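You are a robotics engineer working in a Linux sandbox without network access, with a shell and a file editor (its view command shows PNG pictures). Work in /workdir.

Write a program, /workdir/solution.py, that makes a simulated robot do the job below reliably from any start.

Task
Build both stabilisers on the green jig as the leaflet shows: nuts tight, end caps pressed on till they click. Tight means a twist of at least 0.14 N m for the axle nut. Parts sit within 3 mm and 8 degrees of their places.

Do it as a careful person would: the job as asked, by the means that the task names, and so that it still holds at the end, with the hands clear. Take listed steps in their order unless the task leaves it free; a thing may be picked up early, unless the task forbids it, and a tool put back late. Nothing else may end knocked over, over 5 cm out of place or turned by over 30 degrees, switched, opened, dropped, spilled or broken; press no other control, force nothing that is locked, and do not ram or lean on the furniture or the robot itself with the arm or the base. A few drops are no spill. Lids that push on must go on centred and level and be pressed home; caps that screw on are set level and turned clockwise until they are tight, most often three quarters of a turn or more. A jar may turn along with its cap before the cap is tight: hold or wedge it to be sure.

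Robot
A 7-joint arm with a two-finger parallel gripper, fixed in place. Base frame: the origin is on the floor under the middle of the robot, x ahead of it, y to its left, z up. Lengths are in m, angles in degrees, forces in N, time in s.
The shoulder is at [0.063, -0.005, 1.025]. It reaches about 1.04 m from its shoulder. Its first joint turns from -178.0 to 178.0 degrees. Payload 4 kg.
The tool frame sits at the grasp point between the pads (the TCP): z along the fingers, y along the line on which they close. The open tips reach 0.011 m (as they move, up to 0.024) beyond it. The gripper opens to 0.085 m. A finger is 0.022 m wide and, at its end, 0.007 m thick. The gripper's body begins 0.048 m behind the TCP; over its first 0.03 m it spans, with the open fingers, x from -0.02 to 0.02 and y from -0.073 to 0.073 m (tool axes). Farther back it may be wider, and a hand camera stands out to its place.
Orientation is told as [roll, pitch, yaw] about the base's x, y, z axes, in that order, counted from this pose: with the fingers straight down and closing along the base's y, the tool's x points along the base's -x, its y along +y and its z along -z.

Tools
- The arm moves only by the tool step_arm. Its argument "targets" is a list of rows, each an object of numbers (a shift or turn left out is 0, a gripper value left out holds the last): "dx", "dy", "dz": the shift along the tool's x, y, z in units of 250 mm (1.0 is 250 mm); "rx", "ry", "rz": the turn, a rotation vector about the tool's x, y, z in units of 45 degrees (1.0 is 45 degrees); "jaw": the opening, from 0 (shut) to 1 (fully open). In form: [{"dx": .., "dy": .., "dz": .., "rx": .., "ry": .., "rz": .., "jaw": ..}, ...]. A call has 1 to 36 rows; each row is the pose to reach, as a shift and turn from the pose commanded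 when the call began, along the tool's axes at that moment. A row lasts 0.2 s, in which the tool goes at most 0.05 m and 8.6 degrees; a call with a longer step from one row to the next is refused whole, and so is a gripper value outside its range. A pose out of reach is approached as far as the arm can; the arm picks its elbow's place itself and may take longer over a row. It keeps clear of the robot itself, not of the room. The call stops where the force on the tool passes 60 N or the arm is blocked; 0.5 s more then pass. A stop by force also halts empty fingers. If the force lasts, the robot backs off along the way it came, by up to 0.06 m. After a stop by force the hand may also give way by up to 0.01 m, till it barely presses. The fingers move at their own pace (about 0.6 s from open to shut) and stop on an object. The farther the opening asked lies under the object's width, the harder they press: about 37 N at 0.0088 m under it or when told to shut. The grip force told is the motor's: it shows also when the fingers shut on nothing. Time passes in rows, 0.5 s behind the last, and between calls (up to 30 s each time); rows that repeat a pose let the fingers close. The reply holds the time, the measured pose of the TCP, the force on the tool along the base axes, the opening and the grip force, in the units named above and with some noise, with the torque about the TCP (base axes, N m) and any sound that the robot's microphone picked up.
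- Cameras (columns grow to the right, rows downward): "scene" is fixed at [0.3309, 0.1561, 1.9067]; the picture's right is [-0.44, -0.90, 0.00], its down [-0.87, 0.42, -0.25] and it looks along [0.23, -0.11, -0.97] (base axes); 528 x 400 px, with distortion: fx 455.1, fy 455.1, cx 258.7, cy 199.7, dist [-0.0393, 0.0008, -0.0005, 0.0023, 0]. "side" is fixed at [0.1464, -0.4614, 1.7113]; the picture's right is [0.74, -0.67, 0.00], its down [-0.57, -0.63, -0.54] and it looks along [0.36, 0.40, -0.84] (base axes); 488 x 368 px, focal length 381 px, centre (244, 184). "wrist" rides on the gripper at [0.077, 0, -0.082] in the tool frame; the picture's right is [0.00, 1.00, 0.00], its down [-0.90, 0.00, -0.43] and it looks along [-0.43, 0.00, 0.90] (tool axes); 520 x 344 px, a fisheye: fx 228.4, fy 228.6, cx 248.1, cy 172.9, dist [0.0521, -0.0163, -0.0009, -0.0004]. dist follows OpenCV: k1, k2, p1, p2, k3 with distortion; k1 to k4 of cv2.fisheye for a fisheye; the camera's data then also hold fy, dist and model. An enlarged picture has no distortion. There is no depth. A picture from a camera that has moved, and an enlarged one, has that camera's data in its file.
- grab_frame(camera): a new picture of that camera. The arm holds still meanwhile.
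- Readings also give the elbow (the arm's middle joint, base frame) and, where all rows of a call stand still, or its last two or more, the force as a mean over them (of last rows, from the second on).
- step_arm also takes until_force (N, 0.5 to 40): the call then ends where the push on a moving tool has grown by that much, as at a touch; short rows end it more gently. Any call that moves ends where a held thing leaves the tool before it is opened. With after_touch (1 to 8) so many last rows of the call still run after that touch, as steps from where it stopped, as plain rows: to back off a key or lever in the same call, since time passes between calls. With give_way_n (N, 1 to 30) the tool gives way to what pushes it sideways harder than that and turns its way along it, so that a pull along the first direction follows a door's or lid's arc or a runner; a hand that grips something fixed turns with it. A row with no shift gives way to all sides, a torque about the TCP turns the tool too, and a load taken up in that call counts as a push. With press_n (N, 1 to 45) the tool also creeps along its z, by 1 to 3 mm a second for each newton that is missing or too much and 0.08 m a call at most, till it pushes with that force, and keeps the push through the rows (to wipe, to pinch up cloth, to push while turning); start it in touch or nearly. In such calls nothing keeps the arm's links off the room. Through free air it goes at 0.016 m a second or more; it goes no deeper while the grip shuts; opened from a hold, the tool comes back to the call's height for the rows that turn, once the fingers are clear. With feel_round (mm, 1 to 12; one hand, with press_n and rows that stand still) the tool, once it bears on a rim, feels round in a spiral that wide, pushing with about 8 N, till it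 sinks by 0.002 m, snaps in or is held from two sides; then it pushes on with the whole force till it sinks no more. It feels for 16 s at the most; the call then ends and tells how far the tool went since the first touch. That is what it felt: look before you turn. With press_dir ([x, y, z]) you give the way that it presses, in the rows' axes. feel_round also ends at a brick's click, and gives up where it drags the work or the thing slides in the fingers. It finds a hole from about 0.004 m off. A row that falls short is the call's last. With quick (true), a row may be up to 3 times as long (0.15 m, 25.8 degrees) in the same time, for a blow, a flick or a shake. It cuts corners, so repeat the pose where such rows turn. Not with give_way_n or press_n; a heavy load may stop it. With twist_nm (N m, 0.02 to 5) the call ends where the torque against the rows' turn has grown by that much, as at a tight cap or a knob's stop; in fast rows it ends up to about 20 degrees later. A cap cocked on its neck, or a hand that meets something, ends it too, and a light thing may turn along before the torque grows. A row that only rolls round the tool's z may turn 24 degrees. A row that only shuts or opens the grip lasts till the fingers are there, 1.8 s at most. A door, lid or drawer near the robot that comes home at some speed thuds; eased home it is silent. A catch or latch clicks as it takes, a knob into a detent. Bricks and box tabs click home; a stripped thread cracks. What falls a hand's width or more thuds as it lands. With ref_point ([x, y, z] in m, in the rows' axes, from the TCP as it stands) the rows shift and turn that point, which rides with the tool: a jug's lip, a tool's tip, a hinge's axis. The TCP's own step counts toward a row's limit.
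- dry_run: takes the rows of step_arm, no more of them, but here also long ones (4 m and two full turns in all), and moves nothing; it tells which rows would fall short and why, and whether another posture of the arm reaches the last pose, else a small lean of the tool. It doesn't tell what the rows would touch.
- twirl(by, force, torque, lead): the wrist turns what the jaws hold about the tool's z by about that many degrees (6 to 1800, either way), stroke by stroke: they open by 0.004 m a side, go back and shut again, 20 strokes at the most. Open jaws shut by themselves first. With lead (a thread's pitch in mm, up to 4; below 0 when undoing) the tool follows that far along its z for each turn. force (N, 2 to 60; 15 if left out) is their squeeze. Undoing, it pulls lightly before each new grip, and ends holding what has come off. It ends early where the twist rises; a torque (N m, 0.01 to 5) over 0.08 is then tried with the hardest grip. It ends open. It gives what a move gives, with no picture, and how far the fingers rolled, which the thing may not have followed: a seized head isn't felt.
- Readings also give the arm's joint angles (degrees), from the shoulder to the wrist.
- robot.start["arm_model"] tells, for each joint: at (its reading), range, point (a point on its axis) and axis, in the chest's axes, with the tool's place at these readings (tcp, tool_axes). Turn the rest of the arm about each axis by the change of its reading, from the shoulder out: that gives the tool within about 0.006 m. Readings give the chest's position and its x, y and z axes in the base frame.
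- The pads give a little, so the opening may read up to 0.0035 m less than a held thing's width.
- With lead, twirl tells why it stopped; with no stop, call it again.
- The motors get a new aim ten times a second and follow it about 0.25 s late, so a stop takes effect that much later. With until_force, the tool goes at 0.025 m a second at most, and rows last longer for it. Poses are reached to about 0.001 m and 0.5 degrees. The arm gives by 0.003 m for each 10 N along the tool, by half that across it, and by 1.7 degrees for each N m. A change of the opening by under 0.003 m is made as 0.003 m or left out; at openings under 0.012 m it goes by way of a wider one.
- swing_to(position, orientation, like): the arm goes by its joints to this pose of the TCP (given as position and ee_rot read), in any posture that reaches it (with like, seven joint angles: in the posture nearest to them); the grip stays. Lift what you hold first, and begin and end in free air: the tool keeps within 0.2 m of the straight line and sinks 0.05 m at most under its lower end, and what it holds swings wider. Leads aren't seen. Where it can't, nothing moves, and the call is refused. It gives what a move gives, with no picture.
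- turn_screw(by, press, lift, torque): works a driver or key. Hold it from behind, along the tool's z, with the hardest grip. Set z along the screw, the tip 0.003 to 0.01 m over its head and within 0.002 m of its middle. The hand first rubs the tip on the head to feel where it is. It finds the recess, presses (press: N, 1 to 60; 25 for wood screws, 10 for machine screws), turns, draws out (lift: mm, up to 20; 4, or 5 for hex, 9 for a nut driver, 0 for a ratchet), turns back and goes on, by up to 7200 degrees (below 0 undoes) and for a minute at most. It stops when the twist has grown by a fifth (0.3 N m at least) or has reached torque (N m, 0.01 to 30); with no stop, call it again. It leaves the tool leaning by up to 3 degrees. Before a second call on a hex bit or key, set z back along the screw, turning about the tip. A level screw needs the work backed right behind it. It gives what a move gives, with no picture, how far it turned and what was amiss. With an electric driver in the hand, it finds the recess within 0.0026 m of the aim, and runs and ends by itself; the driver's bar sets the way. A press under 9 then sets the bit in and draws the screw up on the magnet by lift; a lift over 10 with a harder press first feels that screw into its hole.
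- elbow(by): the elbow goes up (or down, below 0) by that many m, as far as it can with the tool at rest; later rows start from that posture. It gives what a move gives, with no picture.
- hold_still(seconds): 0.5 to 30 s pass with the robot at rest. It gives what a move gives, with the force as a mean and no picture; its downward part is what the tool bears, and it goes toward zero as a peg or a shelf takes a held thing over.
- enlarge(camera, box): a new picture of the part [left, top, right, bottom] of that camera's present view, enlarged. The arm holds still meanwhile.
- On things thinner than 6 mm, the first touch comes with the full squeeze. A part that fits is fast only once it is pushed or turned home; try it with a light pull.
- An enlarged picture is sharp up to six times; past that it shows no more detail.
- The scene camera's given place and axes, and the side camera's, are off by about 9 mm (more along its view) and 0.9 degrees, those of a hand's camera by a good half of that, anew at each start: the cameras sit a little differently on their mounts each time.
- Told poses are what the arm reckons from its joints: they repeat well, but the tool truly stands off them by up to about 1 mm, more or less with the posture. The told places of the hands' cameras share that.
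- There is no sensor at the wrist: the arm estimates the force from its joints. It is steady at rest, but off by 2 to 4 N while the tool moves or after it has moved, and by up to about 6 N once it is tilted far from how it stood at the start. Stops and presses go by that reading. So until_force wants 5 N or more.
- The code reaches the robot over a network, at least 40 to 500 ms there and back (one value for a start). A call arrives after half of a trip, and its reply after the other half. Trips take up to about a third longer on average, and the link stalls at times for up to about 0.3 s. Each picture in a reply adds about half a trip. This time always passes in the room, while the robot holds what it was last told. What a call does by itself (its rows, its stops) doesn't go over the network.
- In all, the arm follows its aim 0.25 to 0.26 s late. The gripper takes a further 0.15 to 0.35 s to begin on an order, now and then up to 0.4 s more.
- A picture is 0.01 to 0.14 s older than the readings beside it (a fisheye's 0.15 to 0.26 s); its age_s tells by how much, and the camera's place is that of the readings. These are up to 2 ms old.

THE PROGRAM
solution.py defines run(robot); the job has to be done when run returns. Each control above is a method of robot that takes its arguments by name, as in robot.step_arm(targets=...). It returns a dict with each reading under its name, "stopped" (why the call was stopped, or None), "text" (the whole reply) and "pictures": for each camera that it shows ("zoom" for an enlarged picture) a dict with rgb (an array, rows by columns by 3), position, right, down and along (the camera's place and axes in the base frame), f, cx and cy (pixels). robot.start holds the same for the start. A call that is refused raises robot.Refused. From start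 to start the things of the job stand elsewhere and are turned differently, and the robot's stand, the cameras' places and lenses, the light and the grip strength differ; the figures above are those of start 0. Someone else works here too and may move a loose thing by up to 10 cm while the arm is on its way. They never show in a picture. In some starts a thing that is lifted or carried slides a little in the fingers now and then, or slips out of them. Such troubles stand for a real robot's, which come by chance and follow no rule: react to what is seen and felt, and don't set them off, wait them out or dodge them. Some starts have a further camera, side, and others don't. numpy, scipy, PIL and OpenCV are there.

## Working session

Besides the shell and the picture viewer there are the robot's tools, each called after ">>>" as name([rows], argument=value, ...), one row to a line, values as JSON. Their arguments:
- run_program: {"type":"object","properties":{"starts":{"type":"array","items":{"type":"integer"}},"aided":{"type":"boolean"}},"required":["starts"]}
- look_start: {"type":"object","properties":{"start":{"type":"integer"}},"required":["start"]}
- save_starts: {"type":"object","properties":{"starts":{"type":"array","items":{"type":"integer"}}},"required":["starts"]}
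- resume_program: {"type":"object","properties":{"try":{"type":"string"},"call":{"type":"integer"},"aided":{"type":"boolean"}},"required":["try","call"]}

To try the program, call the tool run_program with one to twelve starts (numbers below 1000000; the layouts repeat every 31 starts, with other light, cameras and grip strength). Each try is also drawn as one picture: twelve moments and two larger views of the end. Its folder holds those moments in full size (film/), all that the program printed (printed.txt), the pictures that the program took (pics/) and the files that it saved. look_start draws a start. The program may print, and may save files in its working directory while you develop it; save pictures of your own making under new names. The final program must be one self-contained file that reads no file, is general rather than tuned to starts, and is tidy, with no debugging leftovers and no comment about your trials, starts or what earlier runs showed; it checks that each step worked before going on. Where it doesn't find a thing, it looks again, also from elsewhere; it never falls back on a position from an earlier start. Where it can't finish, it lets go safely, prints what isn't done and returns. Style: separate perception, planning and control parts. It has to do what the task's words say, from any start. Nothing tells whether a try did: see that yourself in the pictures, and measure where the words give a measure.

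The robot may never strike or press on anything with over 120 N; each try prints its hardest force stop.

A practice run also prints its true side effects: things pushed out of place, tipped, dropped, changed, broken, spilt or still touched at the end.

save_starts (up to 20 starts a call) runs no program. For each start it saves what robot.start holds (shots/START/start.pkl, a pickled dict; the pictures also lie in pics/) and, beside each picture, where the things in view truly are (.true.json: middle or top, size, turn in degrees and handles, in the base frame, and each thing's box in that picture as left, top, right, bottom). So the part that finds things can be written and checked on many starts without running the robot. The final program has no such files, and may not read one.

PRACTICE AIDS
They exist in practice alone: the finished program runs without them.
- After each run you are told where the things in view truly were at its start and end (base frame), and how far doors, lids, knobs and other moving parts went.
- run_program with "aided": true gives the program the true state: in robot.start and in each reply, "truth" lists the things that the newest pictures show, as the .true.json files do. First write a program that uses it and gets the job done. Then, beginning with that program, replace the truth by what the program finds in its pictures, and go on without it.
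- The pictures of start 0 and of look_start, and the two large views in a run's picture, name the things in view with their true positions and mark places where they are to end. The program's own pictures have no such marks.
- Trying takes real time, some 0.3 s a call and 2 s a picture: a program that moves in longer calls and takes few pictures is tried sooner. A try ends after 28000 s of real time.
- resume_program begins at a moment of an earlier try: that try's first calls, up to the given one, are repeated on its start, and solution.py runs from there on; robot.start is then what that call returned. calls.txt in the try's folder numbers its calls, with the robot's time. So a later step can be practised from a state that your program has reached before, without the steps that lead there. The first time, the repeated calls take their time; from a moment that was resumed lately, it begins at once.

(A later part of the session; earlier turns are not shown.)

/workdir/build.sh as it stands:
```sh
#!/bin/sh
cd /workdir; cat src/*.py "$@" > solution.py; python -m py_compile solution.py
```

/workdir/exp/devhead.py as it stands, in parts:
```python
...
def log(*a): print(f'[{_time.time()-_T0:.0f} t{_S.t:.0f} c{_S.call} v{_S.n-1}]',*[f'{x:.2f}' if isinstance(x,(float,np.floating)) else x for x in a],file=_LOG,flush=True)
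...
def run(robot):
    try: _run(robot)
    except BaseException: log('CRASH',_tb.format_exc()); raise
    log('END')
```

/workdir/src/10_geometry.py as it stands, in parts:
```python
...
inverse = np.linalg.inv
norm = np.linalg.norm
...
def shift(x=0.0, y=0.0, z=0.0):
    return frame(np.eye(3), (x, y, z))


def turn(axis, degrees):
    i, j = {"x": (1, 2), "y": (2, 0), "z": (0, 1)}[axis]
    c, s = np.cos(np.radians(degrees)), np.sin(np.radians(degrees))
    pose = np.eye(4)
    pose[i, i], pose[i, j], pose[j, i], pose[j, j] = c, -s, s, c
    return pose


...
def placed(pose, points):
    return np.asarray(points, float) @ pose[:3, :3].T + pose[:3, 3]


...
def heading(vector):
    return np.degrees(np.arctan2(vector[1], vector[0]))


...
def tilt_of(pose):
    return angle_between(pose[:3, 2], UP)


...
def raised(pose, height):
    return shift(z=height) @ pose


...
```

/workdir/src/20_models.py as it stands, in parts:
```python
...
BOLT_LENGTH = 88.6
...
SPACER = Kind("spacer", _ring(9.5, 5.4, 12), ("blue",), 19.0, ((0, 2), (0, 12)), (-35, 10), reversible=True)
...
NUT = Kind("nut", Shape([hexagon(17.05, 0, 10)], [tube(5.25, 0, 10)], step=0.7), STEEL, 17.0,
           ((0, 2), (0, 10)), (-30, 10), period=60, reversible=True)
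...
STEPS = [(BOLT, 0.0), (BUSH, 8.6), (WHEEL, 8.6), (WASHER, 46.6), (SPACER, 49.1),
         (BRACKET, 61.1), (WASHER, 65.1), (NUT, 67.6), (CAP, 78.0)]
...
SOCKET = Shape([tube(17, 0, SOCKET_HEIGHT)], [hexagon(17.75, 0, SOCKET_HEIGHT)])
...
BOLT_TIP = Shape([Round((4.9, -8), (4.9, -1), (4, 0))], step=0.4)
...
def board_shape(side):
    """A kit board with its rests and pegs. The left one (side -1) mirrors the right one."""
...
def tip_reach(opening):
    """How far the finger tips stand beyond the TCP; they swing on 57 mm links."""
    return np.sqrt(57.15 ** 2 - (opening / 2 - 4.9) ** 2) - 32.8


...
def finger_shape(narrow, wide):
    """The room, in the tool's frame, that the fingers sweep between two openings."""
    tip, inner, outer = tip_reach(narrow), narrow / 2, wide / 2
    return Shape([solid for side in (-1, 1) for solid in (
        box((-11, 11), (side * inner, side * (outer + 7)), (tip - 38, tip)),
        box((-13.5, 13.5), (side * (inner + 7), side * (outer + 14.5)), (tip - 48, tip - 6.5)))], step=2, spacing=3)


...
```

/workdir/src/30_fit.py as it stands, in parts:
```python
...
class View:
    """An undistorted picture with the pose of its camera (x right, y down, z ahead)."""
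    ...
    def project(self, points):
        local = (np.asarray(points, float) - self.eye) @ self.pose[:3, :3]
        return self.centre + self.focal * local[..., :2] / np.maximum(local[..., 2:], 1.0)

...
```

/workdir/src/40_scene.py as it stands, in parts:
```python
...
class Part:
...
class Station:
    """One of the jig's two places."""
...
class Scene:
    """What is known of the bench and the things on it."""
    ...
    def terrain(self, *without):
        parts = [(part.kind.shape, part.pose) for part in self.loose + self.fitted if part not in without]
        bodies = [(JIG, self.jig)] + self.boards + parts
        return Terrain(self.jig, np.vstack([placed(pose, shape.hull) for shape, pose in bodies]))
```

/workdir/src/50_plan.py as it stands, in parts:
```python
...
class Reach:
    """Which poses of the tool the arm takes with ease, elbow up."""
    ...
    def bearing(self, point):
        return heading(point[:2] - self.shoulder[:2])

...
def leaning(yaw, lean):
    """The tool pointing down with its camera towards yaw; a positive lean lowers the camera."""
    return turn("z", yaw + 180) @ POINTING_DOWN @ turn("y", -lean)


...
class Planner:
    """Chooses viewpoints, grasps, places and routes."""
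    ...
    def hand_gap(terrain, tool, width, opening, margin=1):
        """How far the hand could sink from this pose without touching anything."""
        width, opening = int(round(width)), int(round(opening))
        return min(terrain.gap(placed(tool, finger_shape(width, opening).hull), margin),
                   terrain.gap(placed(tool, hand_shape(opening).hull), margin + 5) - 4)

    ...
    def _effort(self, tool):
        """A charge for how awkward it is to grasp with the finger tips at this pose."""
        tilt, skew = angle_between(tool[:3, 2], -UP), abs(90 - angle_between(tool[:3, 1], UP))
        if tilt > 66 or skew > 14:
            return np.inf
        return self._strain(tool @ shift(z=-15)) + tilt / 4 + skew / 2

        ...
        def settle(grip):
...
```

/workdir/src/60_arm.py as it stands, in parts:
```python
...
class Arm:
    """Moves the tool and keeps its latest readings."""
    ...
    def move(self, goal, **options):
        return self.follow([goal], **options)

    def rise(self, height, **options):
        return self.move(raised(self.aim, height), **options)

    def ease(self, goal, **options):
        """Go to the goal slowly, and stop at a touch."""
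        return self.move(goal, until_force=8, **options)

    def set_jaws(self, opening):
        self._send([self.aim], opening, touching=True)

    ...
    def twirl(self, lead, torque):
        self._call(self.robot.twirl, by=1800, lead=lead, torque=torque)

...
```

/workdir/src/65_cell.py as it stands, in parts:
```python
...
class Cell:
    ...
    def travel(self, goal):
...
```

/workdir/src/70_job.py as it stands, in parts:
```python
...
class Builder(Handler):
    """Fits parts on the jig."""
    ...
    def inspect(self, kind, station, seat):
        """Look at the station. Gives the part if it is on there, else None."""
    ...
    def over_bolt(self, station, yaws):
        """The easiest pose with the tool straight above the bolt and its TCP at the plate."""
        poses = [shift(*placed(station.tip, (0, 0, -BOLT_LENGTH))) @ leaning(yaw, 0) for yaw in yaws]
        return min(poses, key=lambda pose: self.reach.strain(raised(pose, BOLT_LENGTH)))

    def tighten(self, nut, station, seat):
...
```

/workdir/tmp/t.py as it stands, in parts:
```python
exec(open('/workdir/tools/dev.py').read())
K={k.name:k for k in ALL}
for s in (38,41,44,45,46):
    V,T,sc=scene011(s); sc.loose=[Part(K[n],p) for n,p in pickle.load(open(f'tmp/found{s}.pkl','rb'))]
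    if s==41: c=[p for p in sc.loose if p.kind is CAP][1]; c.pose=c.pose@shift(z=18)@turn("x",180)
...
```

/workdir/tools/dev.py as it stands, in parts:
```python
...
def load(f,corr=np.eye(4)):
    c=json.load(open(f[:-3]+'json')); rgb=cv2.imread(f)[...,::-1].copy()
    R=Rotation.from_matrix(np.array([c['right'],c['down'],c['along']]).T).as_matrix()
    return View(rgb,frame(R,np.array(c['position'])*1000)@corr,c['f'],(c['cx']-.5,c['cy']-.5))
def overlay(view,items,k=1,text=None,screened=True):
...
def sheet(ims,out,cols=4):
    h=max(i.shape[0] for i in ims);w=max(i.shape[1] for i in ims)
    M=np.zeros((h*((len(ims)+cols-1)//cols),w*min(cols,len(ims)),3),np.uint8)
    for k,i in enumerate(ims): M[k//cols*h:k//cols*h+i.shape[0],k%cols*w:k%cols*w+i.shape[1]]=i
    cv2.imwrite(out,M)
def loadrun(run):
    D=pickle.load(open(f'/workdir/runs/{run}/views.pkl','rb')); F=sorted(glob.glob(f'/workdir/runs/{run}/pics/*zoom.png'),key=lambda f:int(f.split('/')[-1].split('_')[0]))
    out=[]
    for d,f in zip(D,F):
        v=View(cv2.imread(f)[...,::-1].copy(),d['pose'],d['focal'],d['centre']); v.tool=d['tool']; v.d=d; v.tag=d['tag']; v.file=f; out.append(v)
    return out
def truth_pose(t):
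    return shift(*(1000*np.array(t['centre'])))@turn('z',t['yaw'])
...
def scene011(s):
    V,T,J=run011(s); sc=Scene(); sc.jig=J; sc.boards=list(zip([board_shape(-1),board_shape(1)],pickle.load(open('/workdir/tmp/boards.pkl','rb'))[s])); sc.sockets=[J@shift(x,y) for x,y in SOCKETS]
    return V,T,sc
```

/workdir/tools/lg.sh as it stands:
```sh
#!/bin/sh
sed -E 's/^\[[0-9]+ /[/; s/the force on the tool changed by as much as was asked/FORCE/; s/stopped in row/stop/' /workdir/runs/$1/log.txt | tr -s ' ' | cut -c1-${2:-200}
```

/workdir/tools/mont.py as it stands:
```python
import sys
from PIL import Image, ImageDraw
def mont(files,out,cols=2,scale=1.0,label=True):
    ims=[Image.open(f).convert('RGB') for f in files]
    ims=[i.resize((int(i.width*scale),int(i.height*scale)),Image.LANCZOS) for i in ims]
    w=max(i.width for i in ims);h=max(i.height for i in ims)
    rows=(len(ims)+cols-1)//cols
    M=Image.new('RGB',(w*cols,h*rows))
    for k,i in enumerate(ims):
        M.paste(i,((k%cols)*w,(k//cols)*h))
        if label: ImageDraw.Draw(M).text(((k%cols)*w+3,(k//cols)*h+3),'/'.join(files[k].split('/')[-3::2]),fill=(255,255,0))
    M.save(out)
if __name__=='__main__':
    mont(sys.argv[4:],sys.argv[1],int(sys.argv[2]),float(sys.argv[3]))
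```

```bash
cd /workdir && python - <<'E'
import re
s=open('tools/dev.py').read()
a=s.index('def loadrun'); b=s.index('def truth_pose')
s=s[:a]+'''def stream(f):
    out=[]
    with open(f,'rb') as h:
        while True:
            try: x=pickle.load(h)
            except Exception: return out
            out+=x if isinstance(x,list) else [x]
KINDS={k.name:k for k,_ in STEPS}
class loadrun:
    def __init__(s,run):
        s.run=run; s.D=stream(f'/workdir/runs/{run}/views.pkl'); s.F=sorted(glob.glob(f'/workdir/runs/{run}/pics/*zoom.png'),key=lambda f:int(f.split('/')[-1].split('_')[0])); s.C={}
    def __len__(s): return min(len(s.D),len(s.F))
    def __iter__(s): return (s[i] for i in range(len(s)))
    def __getitem__(s,i):
        if i not in s.C:
            d,f=s.D[i],s.F[i]; o=int(round(d.get('opening',85)))
            v=View(cv2.imread(f)[...,::-1]*np.float32(d.get('gains',1)),d['pose'],d['focal'],d['centre'],d['tool'],[(finger_shape(o,o),d['tool'])]); v.d=d; v.tag=d['tag']; v.file=f; v.n=i; s.C[i]=v
        return s.C[i]
    def events(s): return stream(f'/workdir/runs/{s.run}/events.pkl')
    def scene(s,i): return mkscene(s.D[i]['scene'])
def mkscene(d):
    sc=Scene(); sc.jig=d['jig']; sc.boards=[(board_shape(k),p) for k,p in d['boards']]; sc.spots=d['spots']
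    sc.loose=[Part(KINDS[n],p) for n,p in d['loose']]; sc.fitted=[Part(KINDS[n],p) for n,p in d['fitted']]; sc.stations=[Station(*x) for x in d['stations']]
    return sc
def reach_of(start): return Reach(pickle.load(open(f'/workdir/shots/{start}/start.pkl','rb')))
'''+s[b:]
open('tools/dev.py','w').write(s)
E
cat > tools/show.py <<'E'
exec(open('/workdir/tools/dev.py').read())
import re
# show.py pattern scale cols run[:a:b]...   raw views
pat,k,cols=sys.argv[1],float(sys.argv[2]),int(sys.argv[3]); ims=[]
for r in sys.argv[4:]:
    r,*ab=r.split(':'); ab=[int(x) for x in ab] or [0,9999]; V=loadrun(r)
    for i in range(ab[0],min(ab[-1]+1,len(V))):
        if re.search(pat,V.D[i]['tag']):
            v=V[i]; im=cv2.resize(overlay(v,[]),None,fx=k,fy=k,interpolation=cv2.INTER_AREA); cv2.putText(im,f'{r[-3:]} {i} {v.tag}',(3,14),0,.45,(0,255,255),1); ims.append(im)
sheet(ims,'/workdir/tmp/a.png',cols)
E
cat > tools/ev.py <<'E'
exec(open('/workdir/tools/dev.py').read())
import re
# ev.py 'what kind' scale cols run[:a:b]...   fitted overlays
pat,k,cols=sys.argv[1],float(sys.argv[2]),int(sys.argv[3]); ims=[]
SH={'tip':BOLT_TIP,'socket':SOCKET,**{n:x.shape for n,x in KINDS.items()}}
for r in sys.argv[4:]:
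    r,*ab=r.split(':'); ab=[int(x) for x in ab] or [0,9999]; V=loadrun(r)
    for e in V.events():
        if re.search(pat,e['what']+' '+e['kind']) and ab[0]<=e['views'][-1]<=ab[-1]:
            for i in e['views']:
                ims.append(overlay(V[i],[(SH[e['kind']],e['pose'])],k,f"{r[-3:]} {i} {e['what']} {e['score']:.2f} t{tilt_of(e['pose']):.0f}"))
sheet(ims,'/workdir/tmp/a.png',cols)
E
tools/lg.sh 012_start46 150 | head -60; for s in 34 40 44 46; do tools/lg.sh 012_start$s | grep FORCE | sed 's/; the commanded.*got//' ; done
```

```text
[t8 c2 v-1] unwind [ 51.8 16.7 -1.8 90.2 0.5 73. 126.6] [53.1 13.9 0.1 94.5 -0.2 46.5 0.5]
[t55 c27 v8] unwind [ 17.5 53. -18. 74.3 -12.8 57.9 104.5] [41.4 13.9 2.2 94.4 -1.2 46.7 1.2]
[t91 c50 v17] cal 8 [-1.1 -1.4 -6.7 0.2 0.1 0.2] 0.06
[t125 c78 v31] found 14 views 18 bracket 0.84@197,-114 bracket 0.83@-192,-118 wheel 0.81@432,-110 wheel 0.80/t8@-523,-99 washer 0.95@-287,-126 washer 
[t125 c78 v31] FIT bolt left
[t166 c84 v33] head -0.00
[t166 c84 v33] pinpoint bolt 0.45/t60@-414,6 z -16.31 [-0.3 -2.6 6. ]
[t176 c88 v33] said: stop 1: FORCE; the commanded pose now lies on the row's line, as far along as the tool got [-0.2 -0.8 -0.1] op 25.30
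[t180 c91 v33] MISHAP the fingers missed the bolt
[t180 c91 v33] FIT bolt left
[t184 c95 v35] found 2 views 2 bush 0.76@-339,-125 bolt 0.40/t57@-415,5
[t202 c101 v37] head -0.00
[t202 c101 v37] pinpoint bolt 0.49/t59@-414,6 z -14.60 [ 0.8 0.2 -3. ]
[t212 c105 v37] said: stop 1: FORCE; the commanded pose now lies on the row's line, as far along as the tool got [ 0.5 -0.6 -1. ] op 25.50
[t216 c108 v37] MISHAP the fingers missed the bolt
[t216 c108 v37] FIT bolt left
[t219 c112 v39] found 2 views 2 bush 0.77@-339,-125 bolt 0.40/t59@-415,5
[t238 c118 v41] head -1.00
[t238 c118 v41] pinpoint bolt 0.52/t59@-415,5 z -14.69 [ 0.3 -0.5 1.4]
[t246 c121 v41] said: stop 1: FORCE; the commanded pose now lies on the row's line, as far along as the tool got [-0.2 -0.5 -1. ] op 25.50
[t250 c124 v41] MISHAP the fingers missed the bolt
[t250 c124 v41] FIT bolt left
[t254 c128 v43] found 2 views 2 bush 0.77@-339,-125 bolt 0.41/t60@-415,5
[t274 c134 v45] head -1.00
[t274 c134 v45] pinpoint bolt 0.49/t59@-415,5 z -14.95 [ 0.1 -0.3 1. ]
[t283 c137 v45] said: stop 1: FORCE; the commanded pose now lies on the row's line, as far along as the tool got [ 0. -0.7 0.1] op 25.50
[t287 c140 v45] MISHAP the fingers missed the bolt
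[t287 c140 v45] FIT bolt left
[t291 c144 v47] found 2 views 2 bush 0.77@-339,-125 bolt 0.41/t60@-415,5
[t311 c150 v49] head -0.00
[t311 c150 v49] pinpoint bolt 0.50/t59@-415,5 z -14.32 [ 0.1 -0.3 1.6]
[t324 c155 v49] picked lean -74.77 [-45.2 0. 31.7] op 9.50 31.30 [ 74.5 67.4 -12. 38.1 0.5 57. -8.3]
[t331 c158 v50] held bolt 0.62 [ 0.7 0.1 0.1 0.1 -0.7 0.2]
[t331 c159 v51] head 1.00
[t337 c161 v51] said: stop 1: FORCE; the commanded pose now lies on the row's line, as far along as the tool got [-2.1 -0.1 -2. ] op 9.50
[t338 c162 v51] let go at [ 8.5 -172.9 -0.4] tilt 85.30 [-3. -0.7 -2.2]
[t341 c164 v51] set down bolt 1.00/t90@-2,-129
[t351 c170 v53] head 1.00
[t351 c170 v53] pinpoint bolt 0.27/t84@-2,-128 z -10.47 [1. 0.5 1.7]
[t351 c170 v53] found 2 views 1 bolt 0.42/t72@-1,-134
[t351 c170 v53] head 17.00
[t351 c170 v53] pinpoint bolt 0.23/t73@0,-136 z -17.16 [-1.2 -2. -2. ]
[t351 c170 v53] MISHAP the bolt is no longer where it was seen
[t351 c170 v53] FIT bolt left
[t358 c174 v55] found 2 views 2 nut 0.70@-23,-235 bolt 0.40/t79@-2,-130
[t376 c180 v57] head -0.00
[t376 c180 v57] pinpoint bolt 0.42/t77@-2,-130 z -11.97 [0.2 0.2 6.1]
[t376 c180 v57] found 2 views 1 bolt 0.38/t72@-1,-134
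[t376 c180 v57] head -12.00
[t376 c180 v57] pinpoint bolt 0.25/t73@0,-136 z -17.23 [-1.3 -2. -2. ]
[t390 c185 v57] picked lean -49.95 [-36.1 -0. 46.1] op 9.50 31.70 [ 50. 61.6 -10.1 56.7 10.2 89. 0.3]
[t397 c188 v58] held bolt 0.48 [-0. 0.3 0.9 0.1 0.5 0.1]
[t397 c189 v59] head -30.00
[t404 c191 v59] let go at [ 30.5 -125.9 -11.4] tilt 84.67 [-0.3 -0.9 1. ]
[t407 c193 v59] set down bolt 1.00/t90@-9,-144
[t418 c199 v61] head 0.00
[t418 c199 v61] pinpoint bolt 0.52/t95@-10,-142 z -9.76 [ 0.3 1.9 -6.1]
[t430 c204 v61] picked lean -55.05 [-31. 0. 45.1] op 9.50 31.10 [ 69.1 49. -14.3 102.3 63.6 59. 32.9]
[t439 c207 v62] held bolt 0.59 [ 0.9 0.4 -0.4 -0. 0.2 -0.1]
[t439 c208 v63] head -30.00
[t780 c447 v87] said: stop 1: FORCE [0.7 1.1 1.2] op 16.80
[t843 c488 v95] said: stop 1: FORCE [0.3 1.4 1.6] op 16.80
[t266 c149 v40] said: stop 2: FORCE [ 0.7 -0.1 -1.6] op 14.10
[t759 c447 v88] said: stop 1: FORCE [ 1.8 0.7 -1.1] op 16.80
[t850 c504 v100] said: stop 1: FORCE [ 1.1 -0.2 -0.1] op 16.80
[t711 c462 v91] said: stop 1: FORCE [-0.3 -0.4 0.5] op 16.80
[t748 c487 v95] said: stop 1: FORCE [-0.7 0.1 0.5] op 16.80
[t804 c526 v103] said: stop 1: FORCE [-0.7 -0.2 0.7] op 17.50
[t176 c88 v33] said: stop 1: FORCE [-0.2 -0.8 -0.1] op 25.30
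[t212 c105 v37] said: stop 1: FORCE [ 0.5 -0.6 -1. ] op 25.50
[t246 c121 v41] said: stop 1: FORCE [-0.2 -0.5 -1. ] op 25.50
[t283 c137 v45] said: stop 1: FORCE [ 0. -0.7 0.1] op 25.50
[t337 c161 v51] said: stop 1: FORCE [-2.1 -0.1 -2. ] op 9.50
```

```bash
cd /workdir && sed -n '84,91p' runs/012_start46/calls.txt; python tools/ev.py 'pinpoint bolt' 0.8 4 012_start46:32:33 012_start46:49:53 012_start46:60:61; ls runs/012_start46/film
```

```text
84 166.5 s enlarge
85 168.9 s step_arm
86 170.5 s step_arm
87 174.0 s step_arm
88 175.5 s step_arm
89 177.3 s step_arm
90 178.4 s step_arm
91 180.3 s step_arm
00_0s.png
01_29s.png
02_55s.png
03_81s.png
04_102s.png
05_160s.png
06_196s.png
07_245s.png
08_322s.png
09_404s.png
10_501s.png
11_620s.png
```

View /workdir/tmp/a.png

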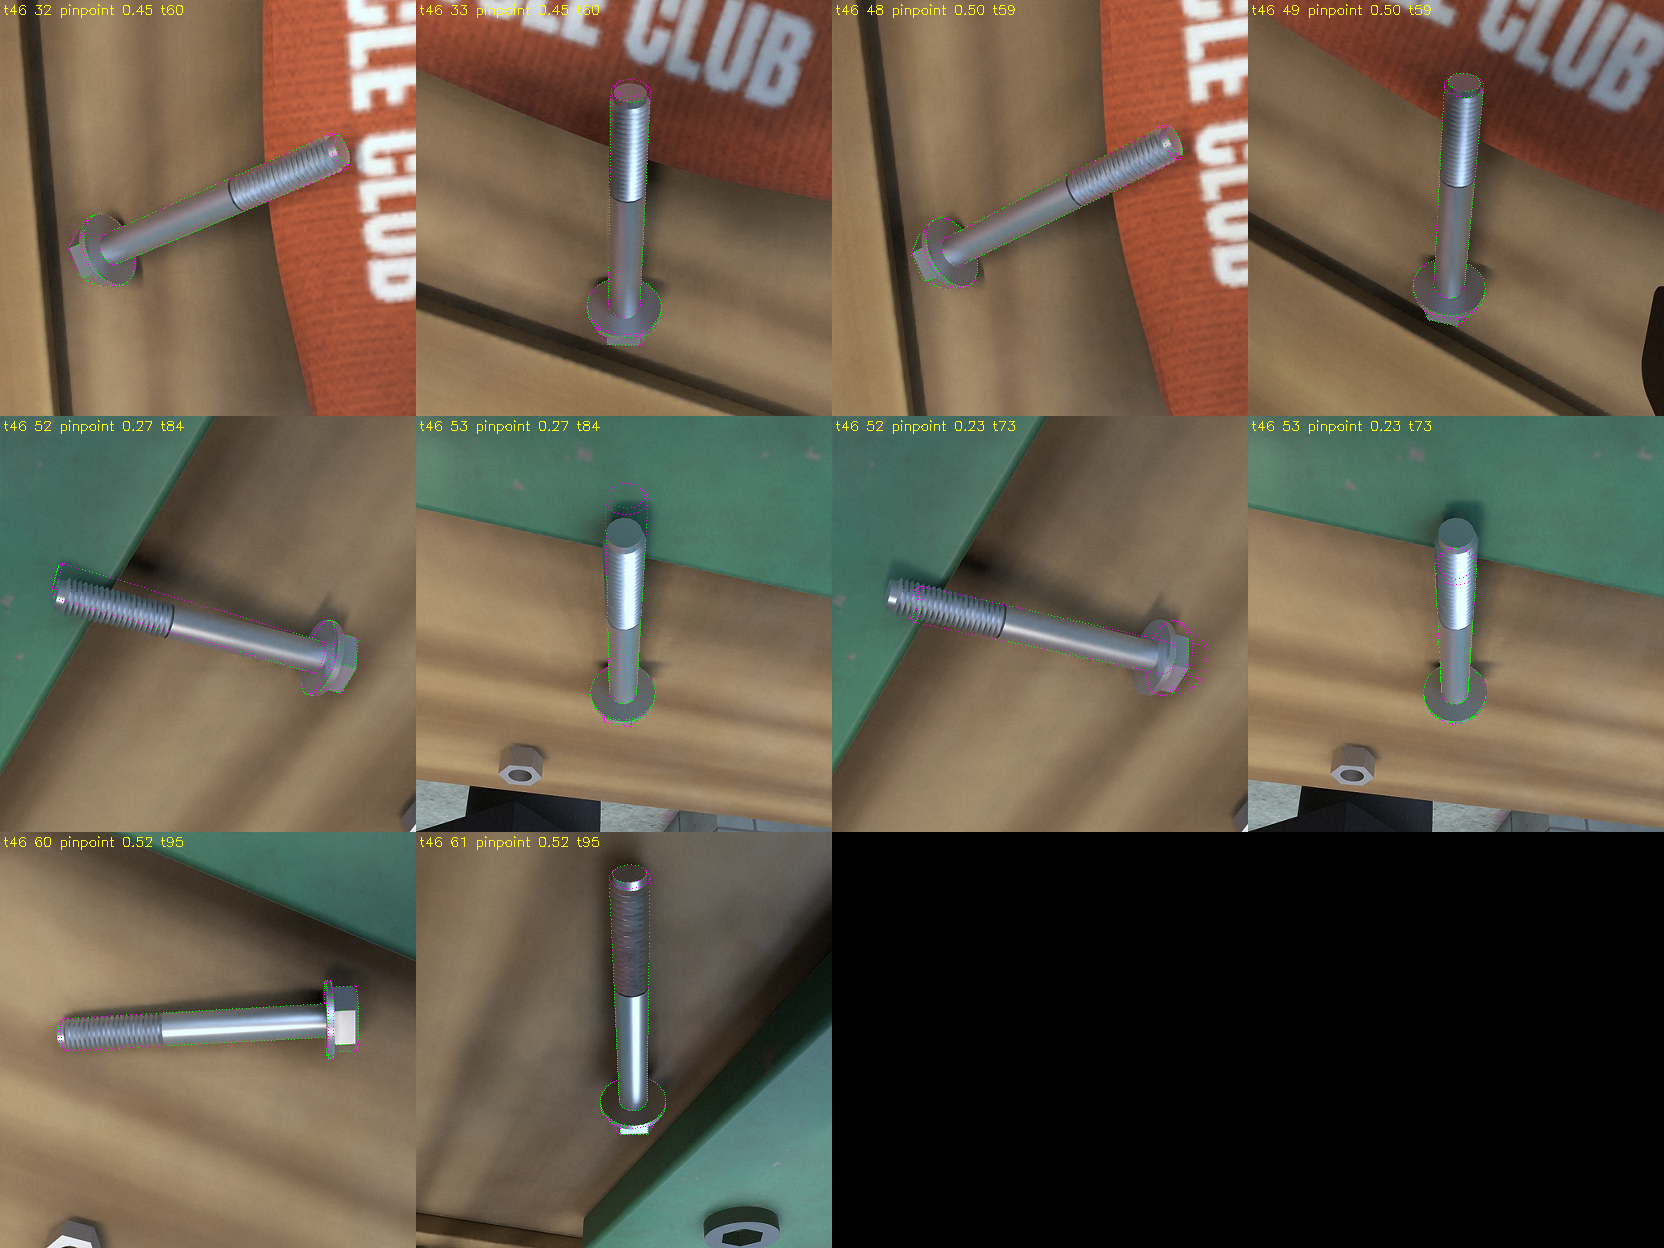

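```bash
cd /workdir && cat tmp/t.py; cat > tmp/u.py <<'E'
exec(open('/workdir/tools/dev.py').read())
ims=[]
for s,name in ((45,'spacer'),(45,'cap'),(41,'cap'),(41,'spacer'),(38,'nut'),(46,'spacer'),(46,'nut')):
    V,T,sc=scene011(s); F=[Part(KINDS[n],p) for n,p in pickle.load(open(f'tmp/found{s}.pkl','rb'))]
    P=[p for p in F if p.kind.name==name]; P=[p for p in P if tilt_of(p.pose)>20] or P
    for p in P:
        v=min(V,key=lambda v:np.abs(v.project(p.middle)-260).max()); c=v.project(p.middle)
        im=cv2.getRectSubPix(overlay(v,[]),(160,160),tuple(map(float,c))); im=cv2.resize(im,None,fx=2.2,fy=2.2,interpolation=cv2.INTER_CUBIC); cv2.putText(im,f'{s} {name}',(3,14),0,.5,(0,255,255)); ims.append(im)
        b=min(sc.boards,key=lambda b:norm(b[1][:3,3]-p.middle))[1]; print(s,name,placed(inverse(b),p.middle),(inverse(b)@p.pose)[:3,2])
sheet(ims,'tmp/a.png',4)
E
python tmp/u.py
```

```text
exec(open('/workdir/tools/dev.py').read())
K={k.name:k for k in ALL}
for s in (38,41,44,45,46):
    V,T,sc=scene011(s); sc.loose=[Part(K[n],p) for n,p in pickle.load(open(f'tmp/found{s}.pkl','rb'))]
    if s==41: c=[p for p in sc.loose if p.kind is CAP][1]; c.pose=c.pose@shift(z=18)@turn("x",180)
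    R=Reach(pickle.load(open(f'shots/{s-31}/start.pkl','rb'))); P=Planner(R,sc); sc.spots=bare_spots(V,sc.jig); out=[]; t=time.time()
    for k in ALL:
        for p in [p for p in sc.loose if p.kind is k]:
            o=k.name
            for i in range(4):
                g=P.grasp(p); sc.loose.remove(p)
                if g is None: o+=' NONE'; break
                o+=f' {g.lean:.0f}'
                if g.allows_fitting(): break
                r=P.set_down(g)
                if r is None: o+=' NOSPOT'; break
                p=r[1]; sc.loose.append(p); o+=f'(x,z {g.part[[0,2],3]} tilt {tilt_of(r[0]@g.part):.0f} at {placed(inverse(sc.jig),p.middle).round()} low {placed(r[0]@g.part,k.shape.hull)[:,2].min()-sc.bench:.1f})'
            if o!=k.name+' 0' and o!=k.name+' -0': out.append(o)
    print(s,len(sc.spots),f'{time.time()-t:.0f}s',' | '.join(out),flush=True)
45 spacer [89.87 86.19 -2.52] [ 0.    1.   -0.01]
45 cap [ -45.95 -135.88   -3.07] [-0.59  0.81 -0.02]
41 cap [-217.14 -111.34   -3.28] [-0.  0.  1.]
41 cap [  62.07 -117.9    -3.07] [-0.  0.  1.]
41 spacer [ -9.3  -94.38  -2.5 ] [-0.04  1.   -0.01]
38 nut [59.57 91.52 -3.47] [-0.04  1.    0.07]
46 spacer [ 21.65 -97.82  -2.54] [ 0.    1.   -0.01]
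46 nut [-68.88 -88.43  -3.45] [-0.01  1.    0.02]
```

View /workdir/tmp/a.png

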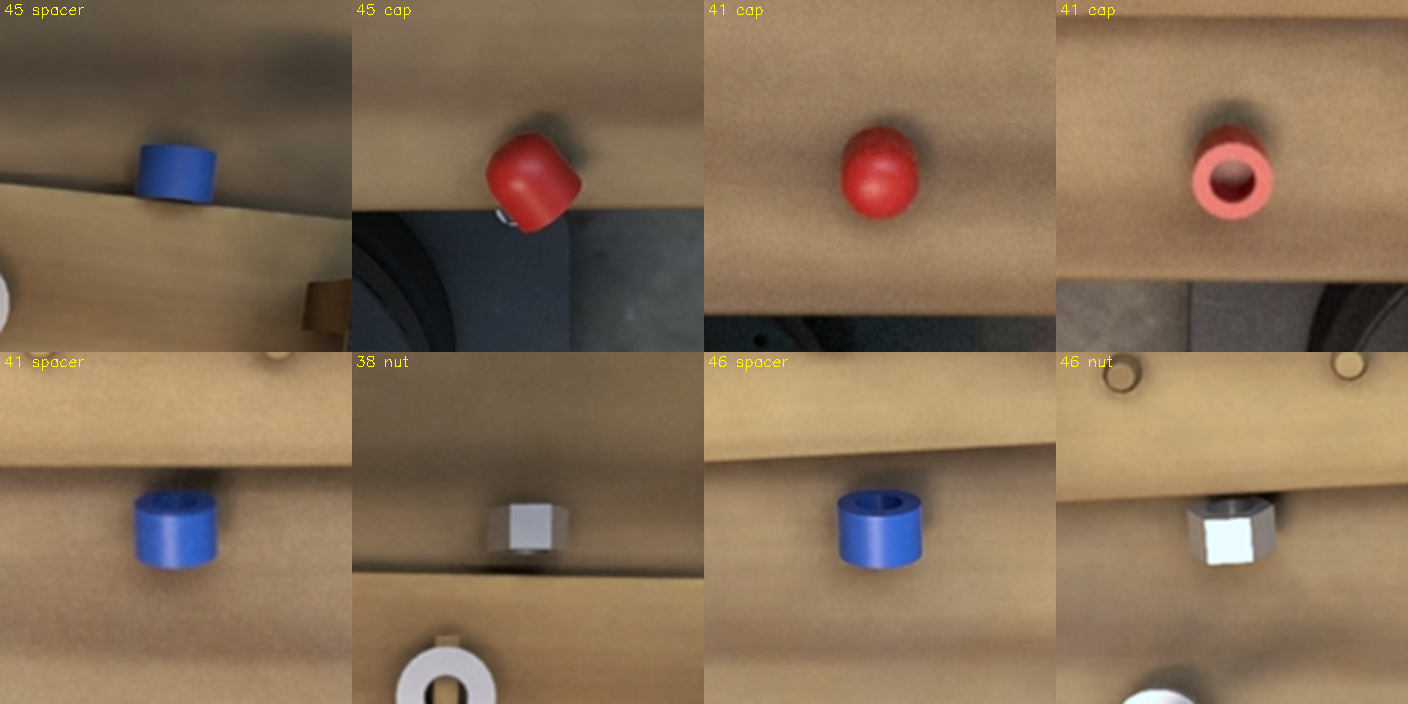

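```bash
cd /workdir && cat > tmp/u.py <<'E'
exec(open('/workdir/tools/dev.py').read())
V,T,sc=scene011(45); sc.loose=[Part(KINDS[n],p) for n,p in pickle.load(open(f'tmp/found45.pkl','rb')) if n not in('bolt','bush','wheel')]
R=reach_of(14); P=Planner(R,sc); p=[p for p in sc.loose if p.kind is SPACER and tilt_of(p.pose)>20][0]; t=sc.terrain(p)
print(p.middle-R.shoulder,norm((p.middle-R.shoulder)[:2]),R.bearing(p.middle),heading(p.pose[:3,2]))
for yaw in range(-90,91,15):
    print(yaw,[f"{P._effort(a):.0f}/{P.hand_gap(t,a@shift(z=4-tip_reach(19)),19,27):.0f}" for lean in range(-50,41,10) for a in [shift(*p.middle)@leaning(heading(p.pose[:3,2])+yaw,lean)]])
s=pickle.load(open('shots/0/start.pkl','rb')); print(s.keys(), s['arm_model']['range'])
print([reach_of(i).shoulder.round() for i in range(0,20,3)])
E
python tmp/u.py
cat > tools/mkstate.py <<'E'
exec(open('/workdir/tools/dev.py').read())
import base64
# mkstate.py RUN CALL -> exp/state.py : resumed(robot) gives a Builder in the state of the last picture up to that call
r,c=sys.argv[1],int(sys.argv[2]); d=[d for d in loadrun(r).D if d['call']<=c][-1]; s=int(r.split('start')[1].split('_')[0])
st=pickle.load(open(f'/workdir/shots/{s%31}/start.pkl','rb'))
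blob=base64.b64encode(pickle.dumps(dict(d={k:d[k] for k in('scene','corr','mount','gains')},arm_model=st['arm_model'])))
open('/workdir/exp/state.py','w').write(f'''
import base64 as _b64
_ST=_pk.loads(_b64.b64decode({blob!r}))
class _R:
    def __init__(s,r,st): s.r,s.start=r,st
    def __getattr__(s,n): return getattr(s.r,n)
def resumed(robot):
    st=dict(robot.hold_still(seconds=.5)); st['arm_model']=_ST['arm_model']; st['pictures']=robot.grab_frame(camera='wrist')['pictures']
    b=Builder(_R(robot,st)); d=_ST['d']; c=b.camera; c.correction,c.given_mount,c.gains,c.pictures=d['corr'],d['mount'],d['gains'],99
    K={{k.name:k for k,_ in STEPS}}; sc=b.scene; d=d['scene']
    sc.jig=d['jig']; sc.boards=[(board_shape(k),p) for k,p in d['boards']]; sc.spots=d['spots']; sc.clutter=d.get('clutter',np.zeros((0,3)))
    sc.loose=[Part(K[n],p) for n,p in d['loose']]; sc.fitted=[Part(K[n],p) for n,p in d['fitted']]; sc.stations=[Station(*x) for x in d['stations']]
    return b
''')
print(d['call'],d['tag'],[n for n,_ in d['scene']['loose']],len(d['scene']['fitted']))
E
python tools/mkstate.py 012_start44 503
cat > exp/r1.py <<'E'
def caps(r): return [np.round(1000*np.array(t['centre'])) for t in r.get('truth',[]) if 'cap' in t['name']]
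def run(robot):
    arm=Arm(robot)
    arm.set_jaws(13.5); log(arm.opening,arm.squeeze)
    arm.rise(30,step=10); log(arm.opening,arm.squeeze)
    for i in range(3):
        arm.settled=False; arm.settle(); log(arm.opening,arm.squeeze,caps(robot.grab_frame(camera='wrist')))
E
./build.sh exp/devhead.py exp/state.py exp/r1.py
```

```text
[ 187.26  707.76 -275.32] 732.1085040308108 75.18023781696463 38.74326390735398
-90 ['inf/-14', 'inf/-13', 'inf/-11', 'inf/-10', 'inf/-8', 'inf/-7', '5/-39', '7/-44', '9/-51', '11/-60']
-75 ['inf/-14', 'inf/-13', 'inf/-11', 'inf/-10', 'inf/-8', 'inf/-35', 'inf/-39', '6/-51', '9/-61', '11/-67']
-60 ['inf/-14', 'inf/-13', 'inf/-11', 'inf/-28', 'inf/-33', 'inf/-35', 'inf/-53', 'inf/-65', 'inf/-71', 'inf/-74']
-45 ['inf/-14', 'inf/-13', 'inf/-33', 'inf/-35', 'inf/-36', 'inf/-71', 'inf/-74', 'inf/-76', 'inf/-79', 'inf/-79']
-30 ['15/-41', '12/-43', '9/-65', '6/-69', 'inf/-71', 'inf/-73', 'inf/-75', 'inf/-78', 'inf/-80', 'inf/-81']
-15 ['16/-66', '12/-58', '8/-67', '5/-69', '3/-71', 'inf/-73', 'inf/-75', 'inf/-77', 'inf/-79', 'inf/-82']
0 ['18/-66', '13/-58', '8/-51', '5/-44', '3/-39', 'inf/-35', 'inf/-36', 'inf/-35', 'inf/-33', 'inf/-4']
15 ['inf/-83', '15/-82', '9/-80', '5/-78', '3/-75', 'inf/-73', 'inf/-71', 'inf/-69', 'inf/-67', 'inf/-8']
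30 ['inf/-83', 'inf/-82', '10/-80', '5/-78', '3/-75', 'inf/-73', 'inf/-71', 'inf/-69', 'inf/-66', 'inf/-12']
45 ['inf/-77', 'inf/-74', '10/-71', '5/-68', '3/-56', 'inf/-35', 'inf/-32', 'inf/-10', 'inf/-11', 'inf/-13']
60 ['inf/-74', '15/-67', '9/-61', '5/-51', '3/-39', 'inf/-35', 'inf/-8', 'inf/-10', 'inf/-11', 'inf/-13']
75 ['18/-67', '12/-60', '8/-51', '5/-44', '3/-39', 'inf/-34', 'inf/-8', 'inf/-10', 'inf/-11', 'inf/-13']
90 ['15/-68', '12/-60', '8/-51', '5/-44', '3/-39', 'inf/-7', 'inf/-8', 'inf/-10', 'inf/-11', 'inf/-13']
dict_keys(['stopped', 'text', 't', 'position', 'ee_rot', 'wrist_force', 'moment', 'grip_width', 'finger_force', 'joint angles', 'elbow', 'chest position', 'chest axes', 'pictures', 'arm_model']) [[-175.0, 175.0], [-126.0, 126.0], [-175.0, 175.0], [2.0, 145.0], [-175.0, 175.0], [-117.0, 117.0], [-175.0, 175.0]]
[array([  60.,   -0., 1025.]), array([  60.,    0., 1025.]), array([  60.,   -0., 1025.]), array([  60.,    0., 1025.]), array([  60.,    0., 1025.]), array([  60.,   -0., 1025.]), array([  60.,    0., 1025.])]
499 examine ['cap', 'cap'] 16
```

>>> resume_program(try="012_start44", call=503, aided=true)

```text
start 44: the program ran to its end; ended at 776 s after 8 calls; force stops 0; side effects: none; picture: runs/013_start44/film.png
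truly, at the start (base frame, m): stabiliser jig middle [0.456, 0.484, 0.818], turned -45.0 degrees; axle bolt middle [0.028, 0.549, 0.747], turned -78.0 degrees; brass bush middle [0.124, 0.651, 0.771], turned -48.0 degrees; stabiliser wheel middle [-0.009, 0.75, 0.769], turned 68.0 degrees; wide washer middle [0.196, 0.647, 0.762], turned -48.0 degrees; wide washer middle [0.159, 0.613, 0.762], turned -48.0 degrees; spacer middle [0.277, 0.414, 0.746], turned 176.0 degrees; cranked bracket middle [0.229, 0.549, 0.796], turned -48.0 degrees; axle bolt middle [0.414, 0.335, 0.784], turned 70.0 degrees; brass bush middle [0.617, 0.154, 0.771], turned -45.0 degrees; stabiliser wheel middle [0.614, 0.02, 0.768], turned 61.0 degrees; wide washer middle [0.615, 0.226, 0.762], turned -45.0 degrees; wide washer middle [0.58, 0.191, 0.762], turned -45.0 degrees; spacer middle [0.472, 0.147, 0.746], turned -14.0 degrees; cranked bracket middle [0.519, 0.264, 0.796], turned -45.0 degrees; axle nut middle [0.071, 0.501, 0.745], turned 153.0 degrees
truly, at the end (base frame, m): stabiliser jig middle [0.456, 0.484, 0.818], turned -45.0 degrees; axle bolt middle [0.473, 0.4, 0.807], turned -45.0 degrees; brass bush middle [0.372, 0.501, 0.79], turned -72.0 degrees; stabiliser wheel middle [0.371, 0.502, 0.79], turned 42.0 degrees; wide washer middle [0.371, 0.502, 0.811], turned -43.0 degrees; wide washer middle [0.372, 0.501, 0.829], turned -46.0 degrees; spacer middle [0.371, 0.501, 0.818], turned 161.0 degrees; cranked bracket middle [0.419, 0.549, 0.856], turned -45.0 degrees; axle bolt middle [0.372, 0.502, 0.807], turned 75.0 degrees; brass bush middle [0.473, 0.399, 0.79], turned -24.0 degrees; stabiliser wheel middle [0.473, 0.4, 0.79], turned 57.0 degrees; wide washer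 middle [0.474, 0.4, 0.811], turned -26.0 degrees; wide washer middle [0.474, 0.4, 0.829], turned -23.0 degrees; spacer middle [0.473, 0.4, 0.818], turned -20.0 degrees; cranked bracket middle [0.52, 0.447, 0.856], turned -45.0 degrees; axle nut middle [0.372, 0.502, 0.844], turned 135.0 degrees
```

```bash
cd /workdir; r=$(ls runs | tail -1); echo $r; tools/lg.sh $r
```

```text
013_start44
[t771 c1 v-1] 17.50 18.00
[t772 c2 v-1] said: stop 4: the held thing left the tool; the commanded pose is now the measured one [-2. -0.3 -2.6] op 8.90
[t772 c2 v-1] 8.90 2.00
[t773 c3 v-1] 13.70 0.10 []
[t775 c4 v-1] 13.70 0.00 []
[t776 c5 v-1] 13.70 0.00 []
```

```bash
cd /workdir && ls runs/013_start44/pics; python tools/mont.py tmp/a.png 2 1 runs/013_start44/pics/*wrist.png
```

```text
555_wrist.json
555_wrist.png
557_wrist.json
557_wrist.png
559_wrist.json
559_wrist.png
```

View /workdir/tmp/a.png

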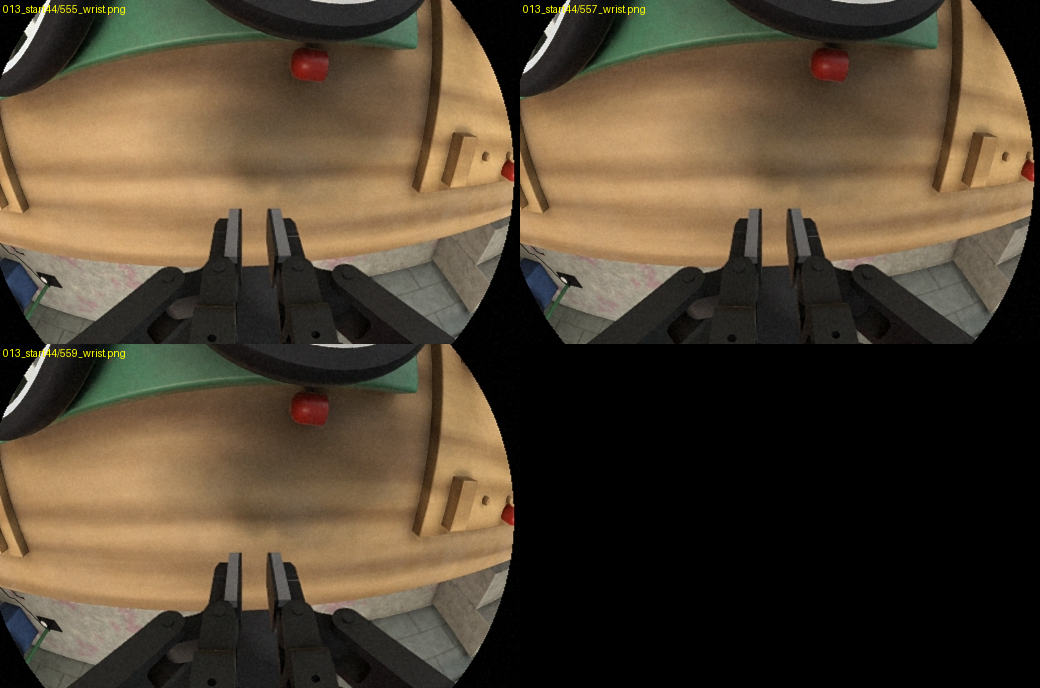

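```bash
cd /workdir && cat > exp/r1.py <<'E'
def run(robot):
    arm=Arm(robot)
    arm.set_jaws(16.2); log(arm.opening,arm.squeeze); robot.grab_frame(camera='wrist')
    arm.rise(30,step=10); log(arm.opening,arm.squeeze,arm.pose[2,3]); robot.grab_frame(camera='wrist')
    for i in range(2):
        arm.settled=False; arm.settle(); log(arm.opening,arm.squeeze)
    robot.grab_frame(camera='wrist')
E
./build.sh exp/devhead.py exp/state.py exp/r1.py
```

```text
(no output)
```

>>> resume_program(try="012_start44", call=503)

```text
start 44: the program ran to its end; ended at 775 s after 7 calls; force stops 0; side effects: st cap0 is still touched; picture: runs/014_start44/film.png
truly, at the start (base frame, m): stabiliser jig middle [0.456, 0.484, 0.818], turned -45.0 degrees; axle bolt middle [0.028, 0.549, 0.747], turned -78.0 degrees; brass bush middle [0.124, 0.651, 0.771], turned -48.0 degrees; stabiliser wheel middle [-0.009, 0.75, 0.769], turned 68.0 degrees; wide washer middle [0.196, 0.647, 0.762], turned -48.0 degrees; wide washer middle [0.159, 0.613, 0.762], turned -48.0 degrees; spacer middle [0.277, 0.414, 0.746], turned 176.0 degrees; cranked bracket middle [0.229, 0.549, 0.796], turned -48.0 degrees; axle bolt middle [0.414, 0.335, 0.784], turned 70.0 degrees; brass bush middle [0.617, 0.154, 0.771], turned -45.0 degrees; stabiliser wheel middle [0.614, 0.02, 0.768], turned 61.0 degrees; wide washer middle [0.615, 0.226, 0.762], turned -45.0 degrees; wide washer middle [0.58, 0.191, 0.762], turned -45.0 degrees; spacer middle [0.472, 0.147, 0.746], turned -14.0 degrees; cranked bracket middle [0.519, 0.264, 0.796], turned -45.0 degrees; axle nut middle [0.071, 0.501, 0.745], turned 153.0 degrees
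truly, at the end (base frame, m): stabiliser jig middle [0.456, 0.484, 0.818], turned -45.0 degrees; stabiliser wheel middle [0.371, 0.502, 0.79], turned 42.0 degrees; wide washer middle [0.372, 0.501, 0.829], turned -46.0 degrees; cranked bracket middle [0.419, 0.549, 0.856], turned -45.0 degrees; stabiliser wheel middle [0.473, 0.4, 0.79], turned 57.0 degrees; wide washer middle [0.474, 0.4, 0.829], turned -23.0 degrees; cranked bracket middle [0.52, 0.447, 0.856], turned -45.0 degrees; axle nut middle [0.372, 0.502, 0.844], turned 135.0 degrees; end cap middle [0.35, 0.317, 0.779], turned -169.0 degrees; axle nut middle [0.473, 0.4, 0.844], turned 75.0 degrees; end cap middle [0.537, 0.143, 0.761], turned 130.0 degrees; right stabiliser parts board middle [0.608, 0.163, 0.782], turned -45.0 degrees; left stabiliser parts board middle [0.132, 0.642, 0.782], turned -48.0 degrees
```

```bash
cd /workdir && r=$(ls runs | tail -1); echo $r; tools/lg.sh $r;  python tools/mont.py tmp/a.png 3 0.8 runs/$r/pics/*wrist.png
```

```text
014_start44
[t770 c1 v-1] 17.50 14.50
[t772 c2 v-1] 17.50 4.10 797.30
[t774 c3 v-1] 17.50 4.20
[t775 c4 v-1] 17.50 4.40
```

View /workdir/tmp/a.png

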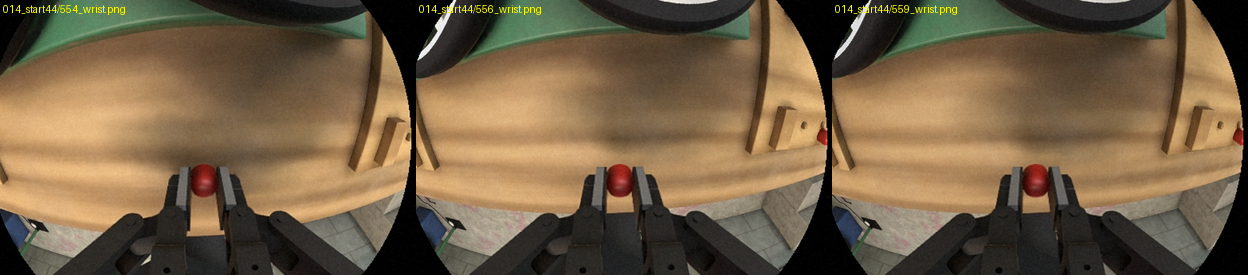

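```bash
cd /workdir && cat > exp/r1.py <<'E'
def run(robot):
    arm=Arm(robot)
    arm.set_jaws(14.8); log(arm.opening,arm.squeeze)
    arm.rise(30,step=10); log(arm.opening,arm.squeeze,arm.pose[2,3])
    for i in range(2):
        arm.settled=False; arm.settle(); log(arm.opening,arm.squeeze)
    robot.grab_frame(camera='wrist')
    arm.set_jaws(40)
    b=resumed(robot); arm=b.arm
    def mom():
        r=robot.hold_still(seconds=2); log('   hold',r['ee_rot'],r['moment'],r['wrist_force'],r['joint angles'][-1],r['grip_width'],r['finger_force'])
    for st in b.scene.stations:
        seat=raised(st.tip,67.6-BOLT_LENGTH)
        b.travel(raised(b.over_bolt(st,range(0,360,30)),150))
        nut=b.inspect(NUT,st,seat); nut=b.tighten(nut,st,seat); log('TIGHT')
    tool=b.over_bolt(st,heading(nut.pose[:3,0])+np.arange(30,360,60))
    grip=raised(tool,seat[2,3]-tool[2,3]+tip_reach(NUT.width)+2.5)
    b.travel(raised(grip,45)); arm.set_jaws(29); arm.ease(grip); mom(); arm.set_jaws(0); mom()
    for a in (1,1,1,1,-4,-1,-1,-1,-1,-2,-2,-4,-4):
        arm.move(arm.aim@turn('z',a),turn_step=.5,touching=True); log('turn',a); mom()
    for tq in (.25,.25,.35,.5,.8,1.2):
        arm.twirl(1.5,tq); log('twirled',tq)
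    arm.rise(40,step=15); b.inspect(NUT,st,seat)
E
./build.sh exp/devhead.py exp/state.py exp/r1.py
```

```text
(no output)
```

>>> resume_program(try="012_start44", call=503)

```text
start 44: the program ran to its end; ended at 1448 s after 83 calls; force stops 0; side effects: none; picture: runs/015_start44/film.png
truly, at the start (base frame, m): stabiliser jig middle [0.456, 0.484, 0.818], turned -45.0 degrees; axle bolt middle [0.028, 0.549, 0.747], turned -78.0 degrees; brass bush middle [0.124, 0.651, 0.771], turned -48.0 degrees; stabiliser wheel middle [-0.009, 0.75, 0.769], turned 68.0 degrees; wide washer middle [0.196, 0.647, 0.762], turned -48.0 degrees; wide washer middle [0.159, 0.613, 0.762], turned -48.0 degrees; spacer middle [0.277, 0.414, 0.746], turned 176.0 degrees; cranked bracket middle [0.229, 0.549, 0.796], turned -48.0 degrees; axle bolt middle [0.414, 0.335, 0.784], turned 70.0 degrees; brass bush middle [0.617, 0.154, 0.771], turned -45.0 degrees; stabiliser wheel middle [0.614, 0.02, 0.768], turned 61.0 degrees; wide washer middle [0.615, 0.226, 0.762], turned -45.0 degrees; wide washer middle [0.58, 0.191, 0.762], turned -45.0 degrees; spacer middle [0.472, 0.147, 0.746], turned -14.0 degrees; cranked bracket middle [0.519, 0.264, 0.796], turned -45.0 degrees; axle nut middle [0.071, 0.501, 0.745], turned 153.0 degrees
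truly, at the end (base frame, m): stabiliser jig middle [0.456, 0.484, 0.818], turned -45.0 degrees; axle bolt middle [0.474, 0.4, 0.807], turned -49.0 degrees; stabiliser wheel middle [0.371, 0.502, 0.79], turned 37.0 degrees; wide washer middle [0.371, 0.502, 0.811], turned -48.0 degrees; wide washer middle [0.372, 0.502, 0.829], turned -46.0 degrees; spacer middle [0.371, 0.502, 0.818], turned 157.0 degrees; cranked bracket middle [0.419, 0.55, 0.856], turned -44.0 degrees; axle bolt middle [0.372, 0.502, 0.807], turned 70.0 degrees; stabiliser wheel middle [0.473, 0.399, 0.79], turned 73.0 degrees; wide washer middle [0.474, 0.4, 0.811], turned -31.0 degrees; wide washer middle [0.474, 0.401, 0.829], turned -24.0 degrees; cranked bracket middle [0.522, 0.448, 0.856], turned -46.0 degrees; axle nut middle [0.372, 0.502, 0.835], turned 109.0 degrees; end cap middle [0.35, 0.317, 0.749], turned -166.0 degrees; axle nut middle [0.474, 0.4, 0.835], turned 37.0 degrees; end cap middle [0.537, 0.143, 0.761], turned 130.0 degrees
```

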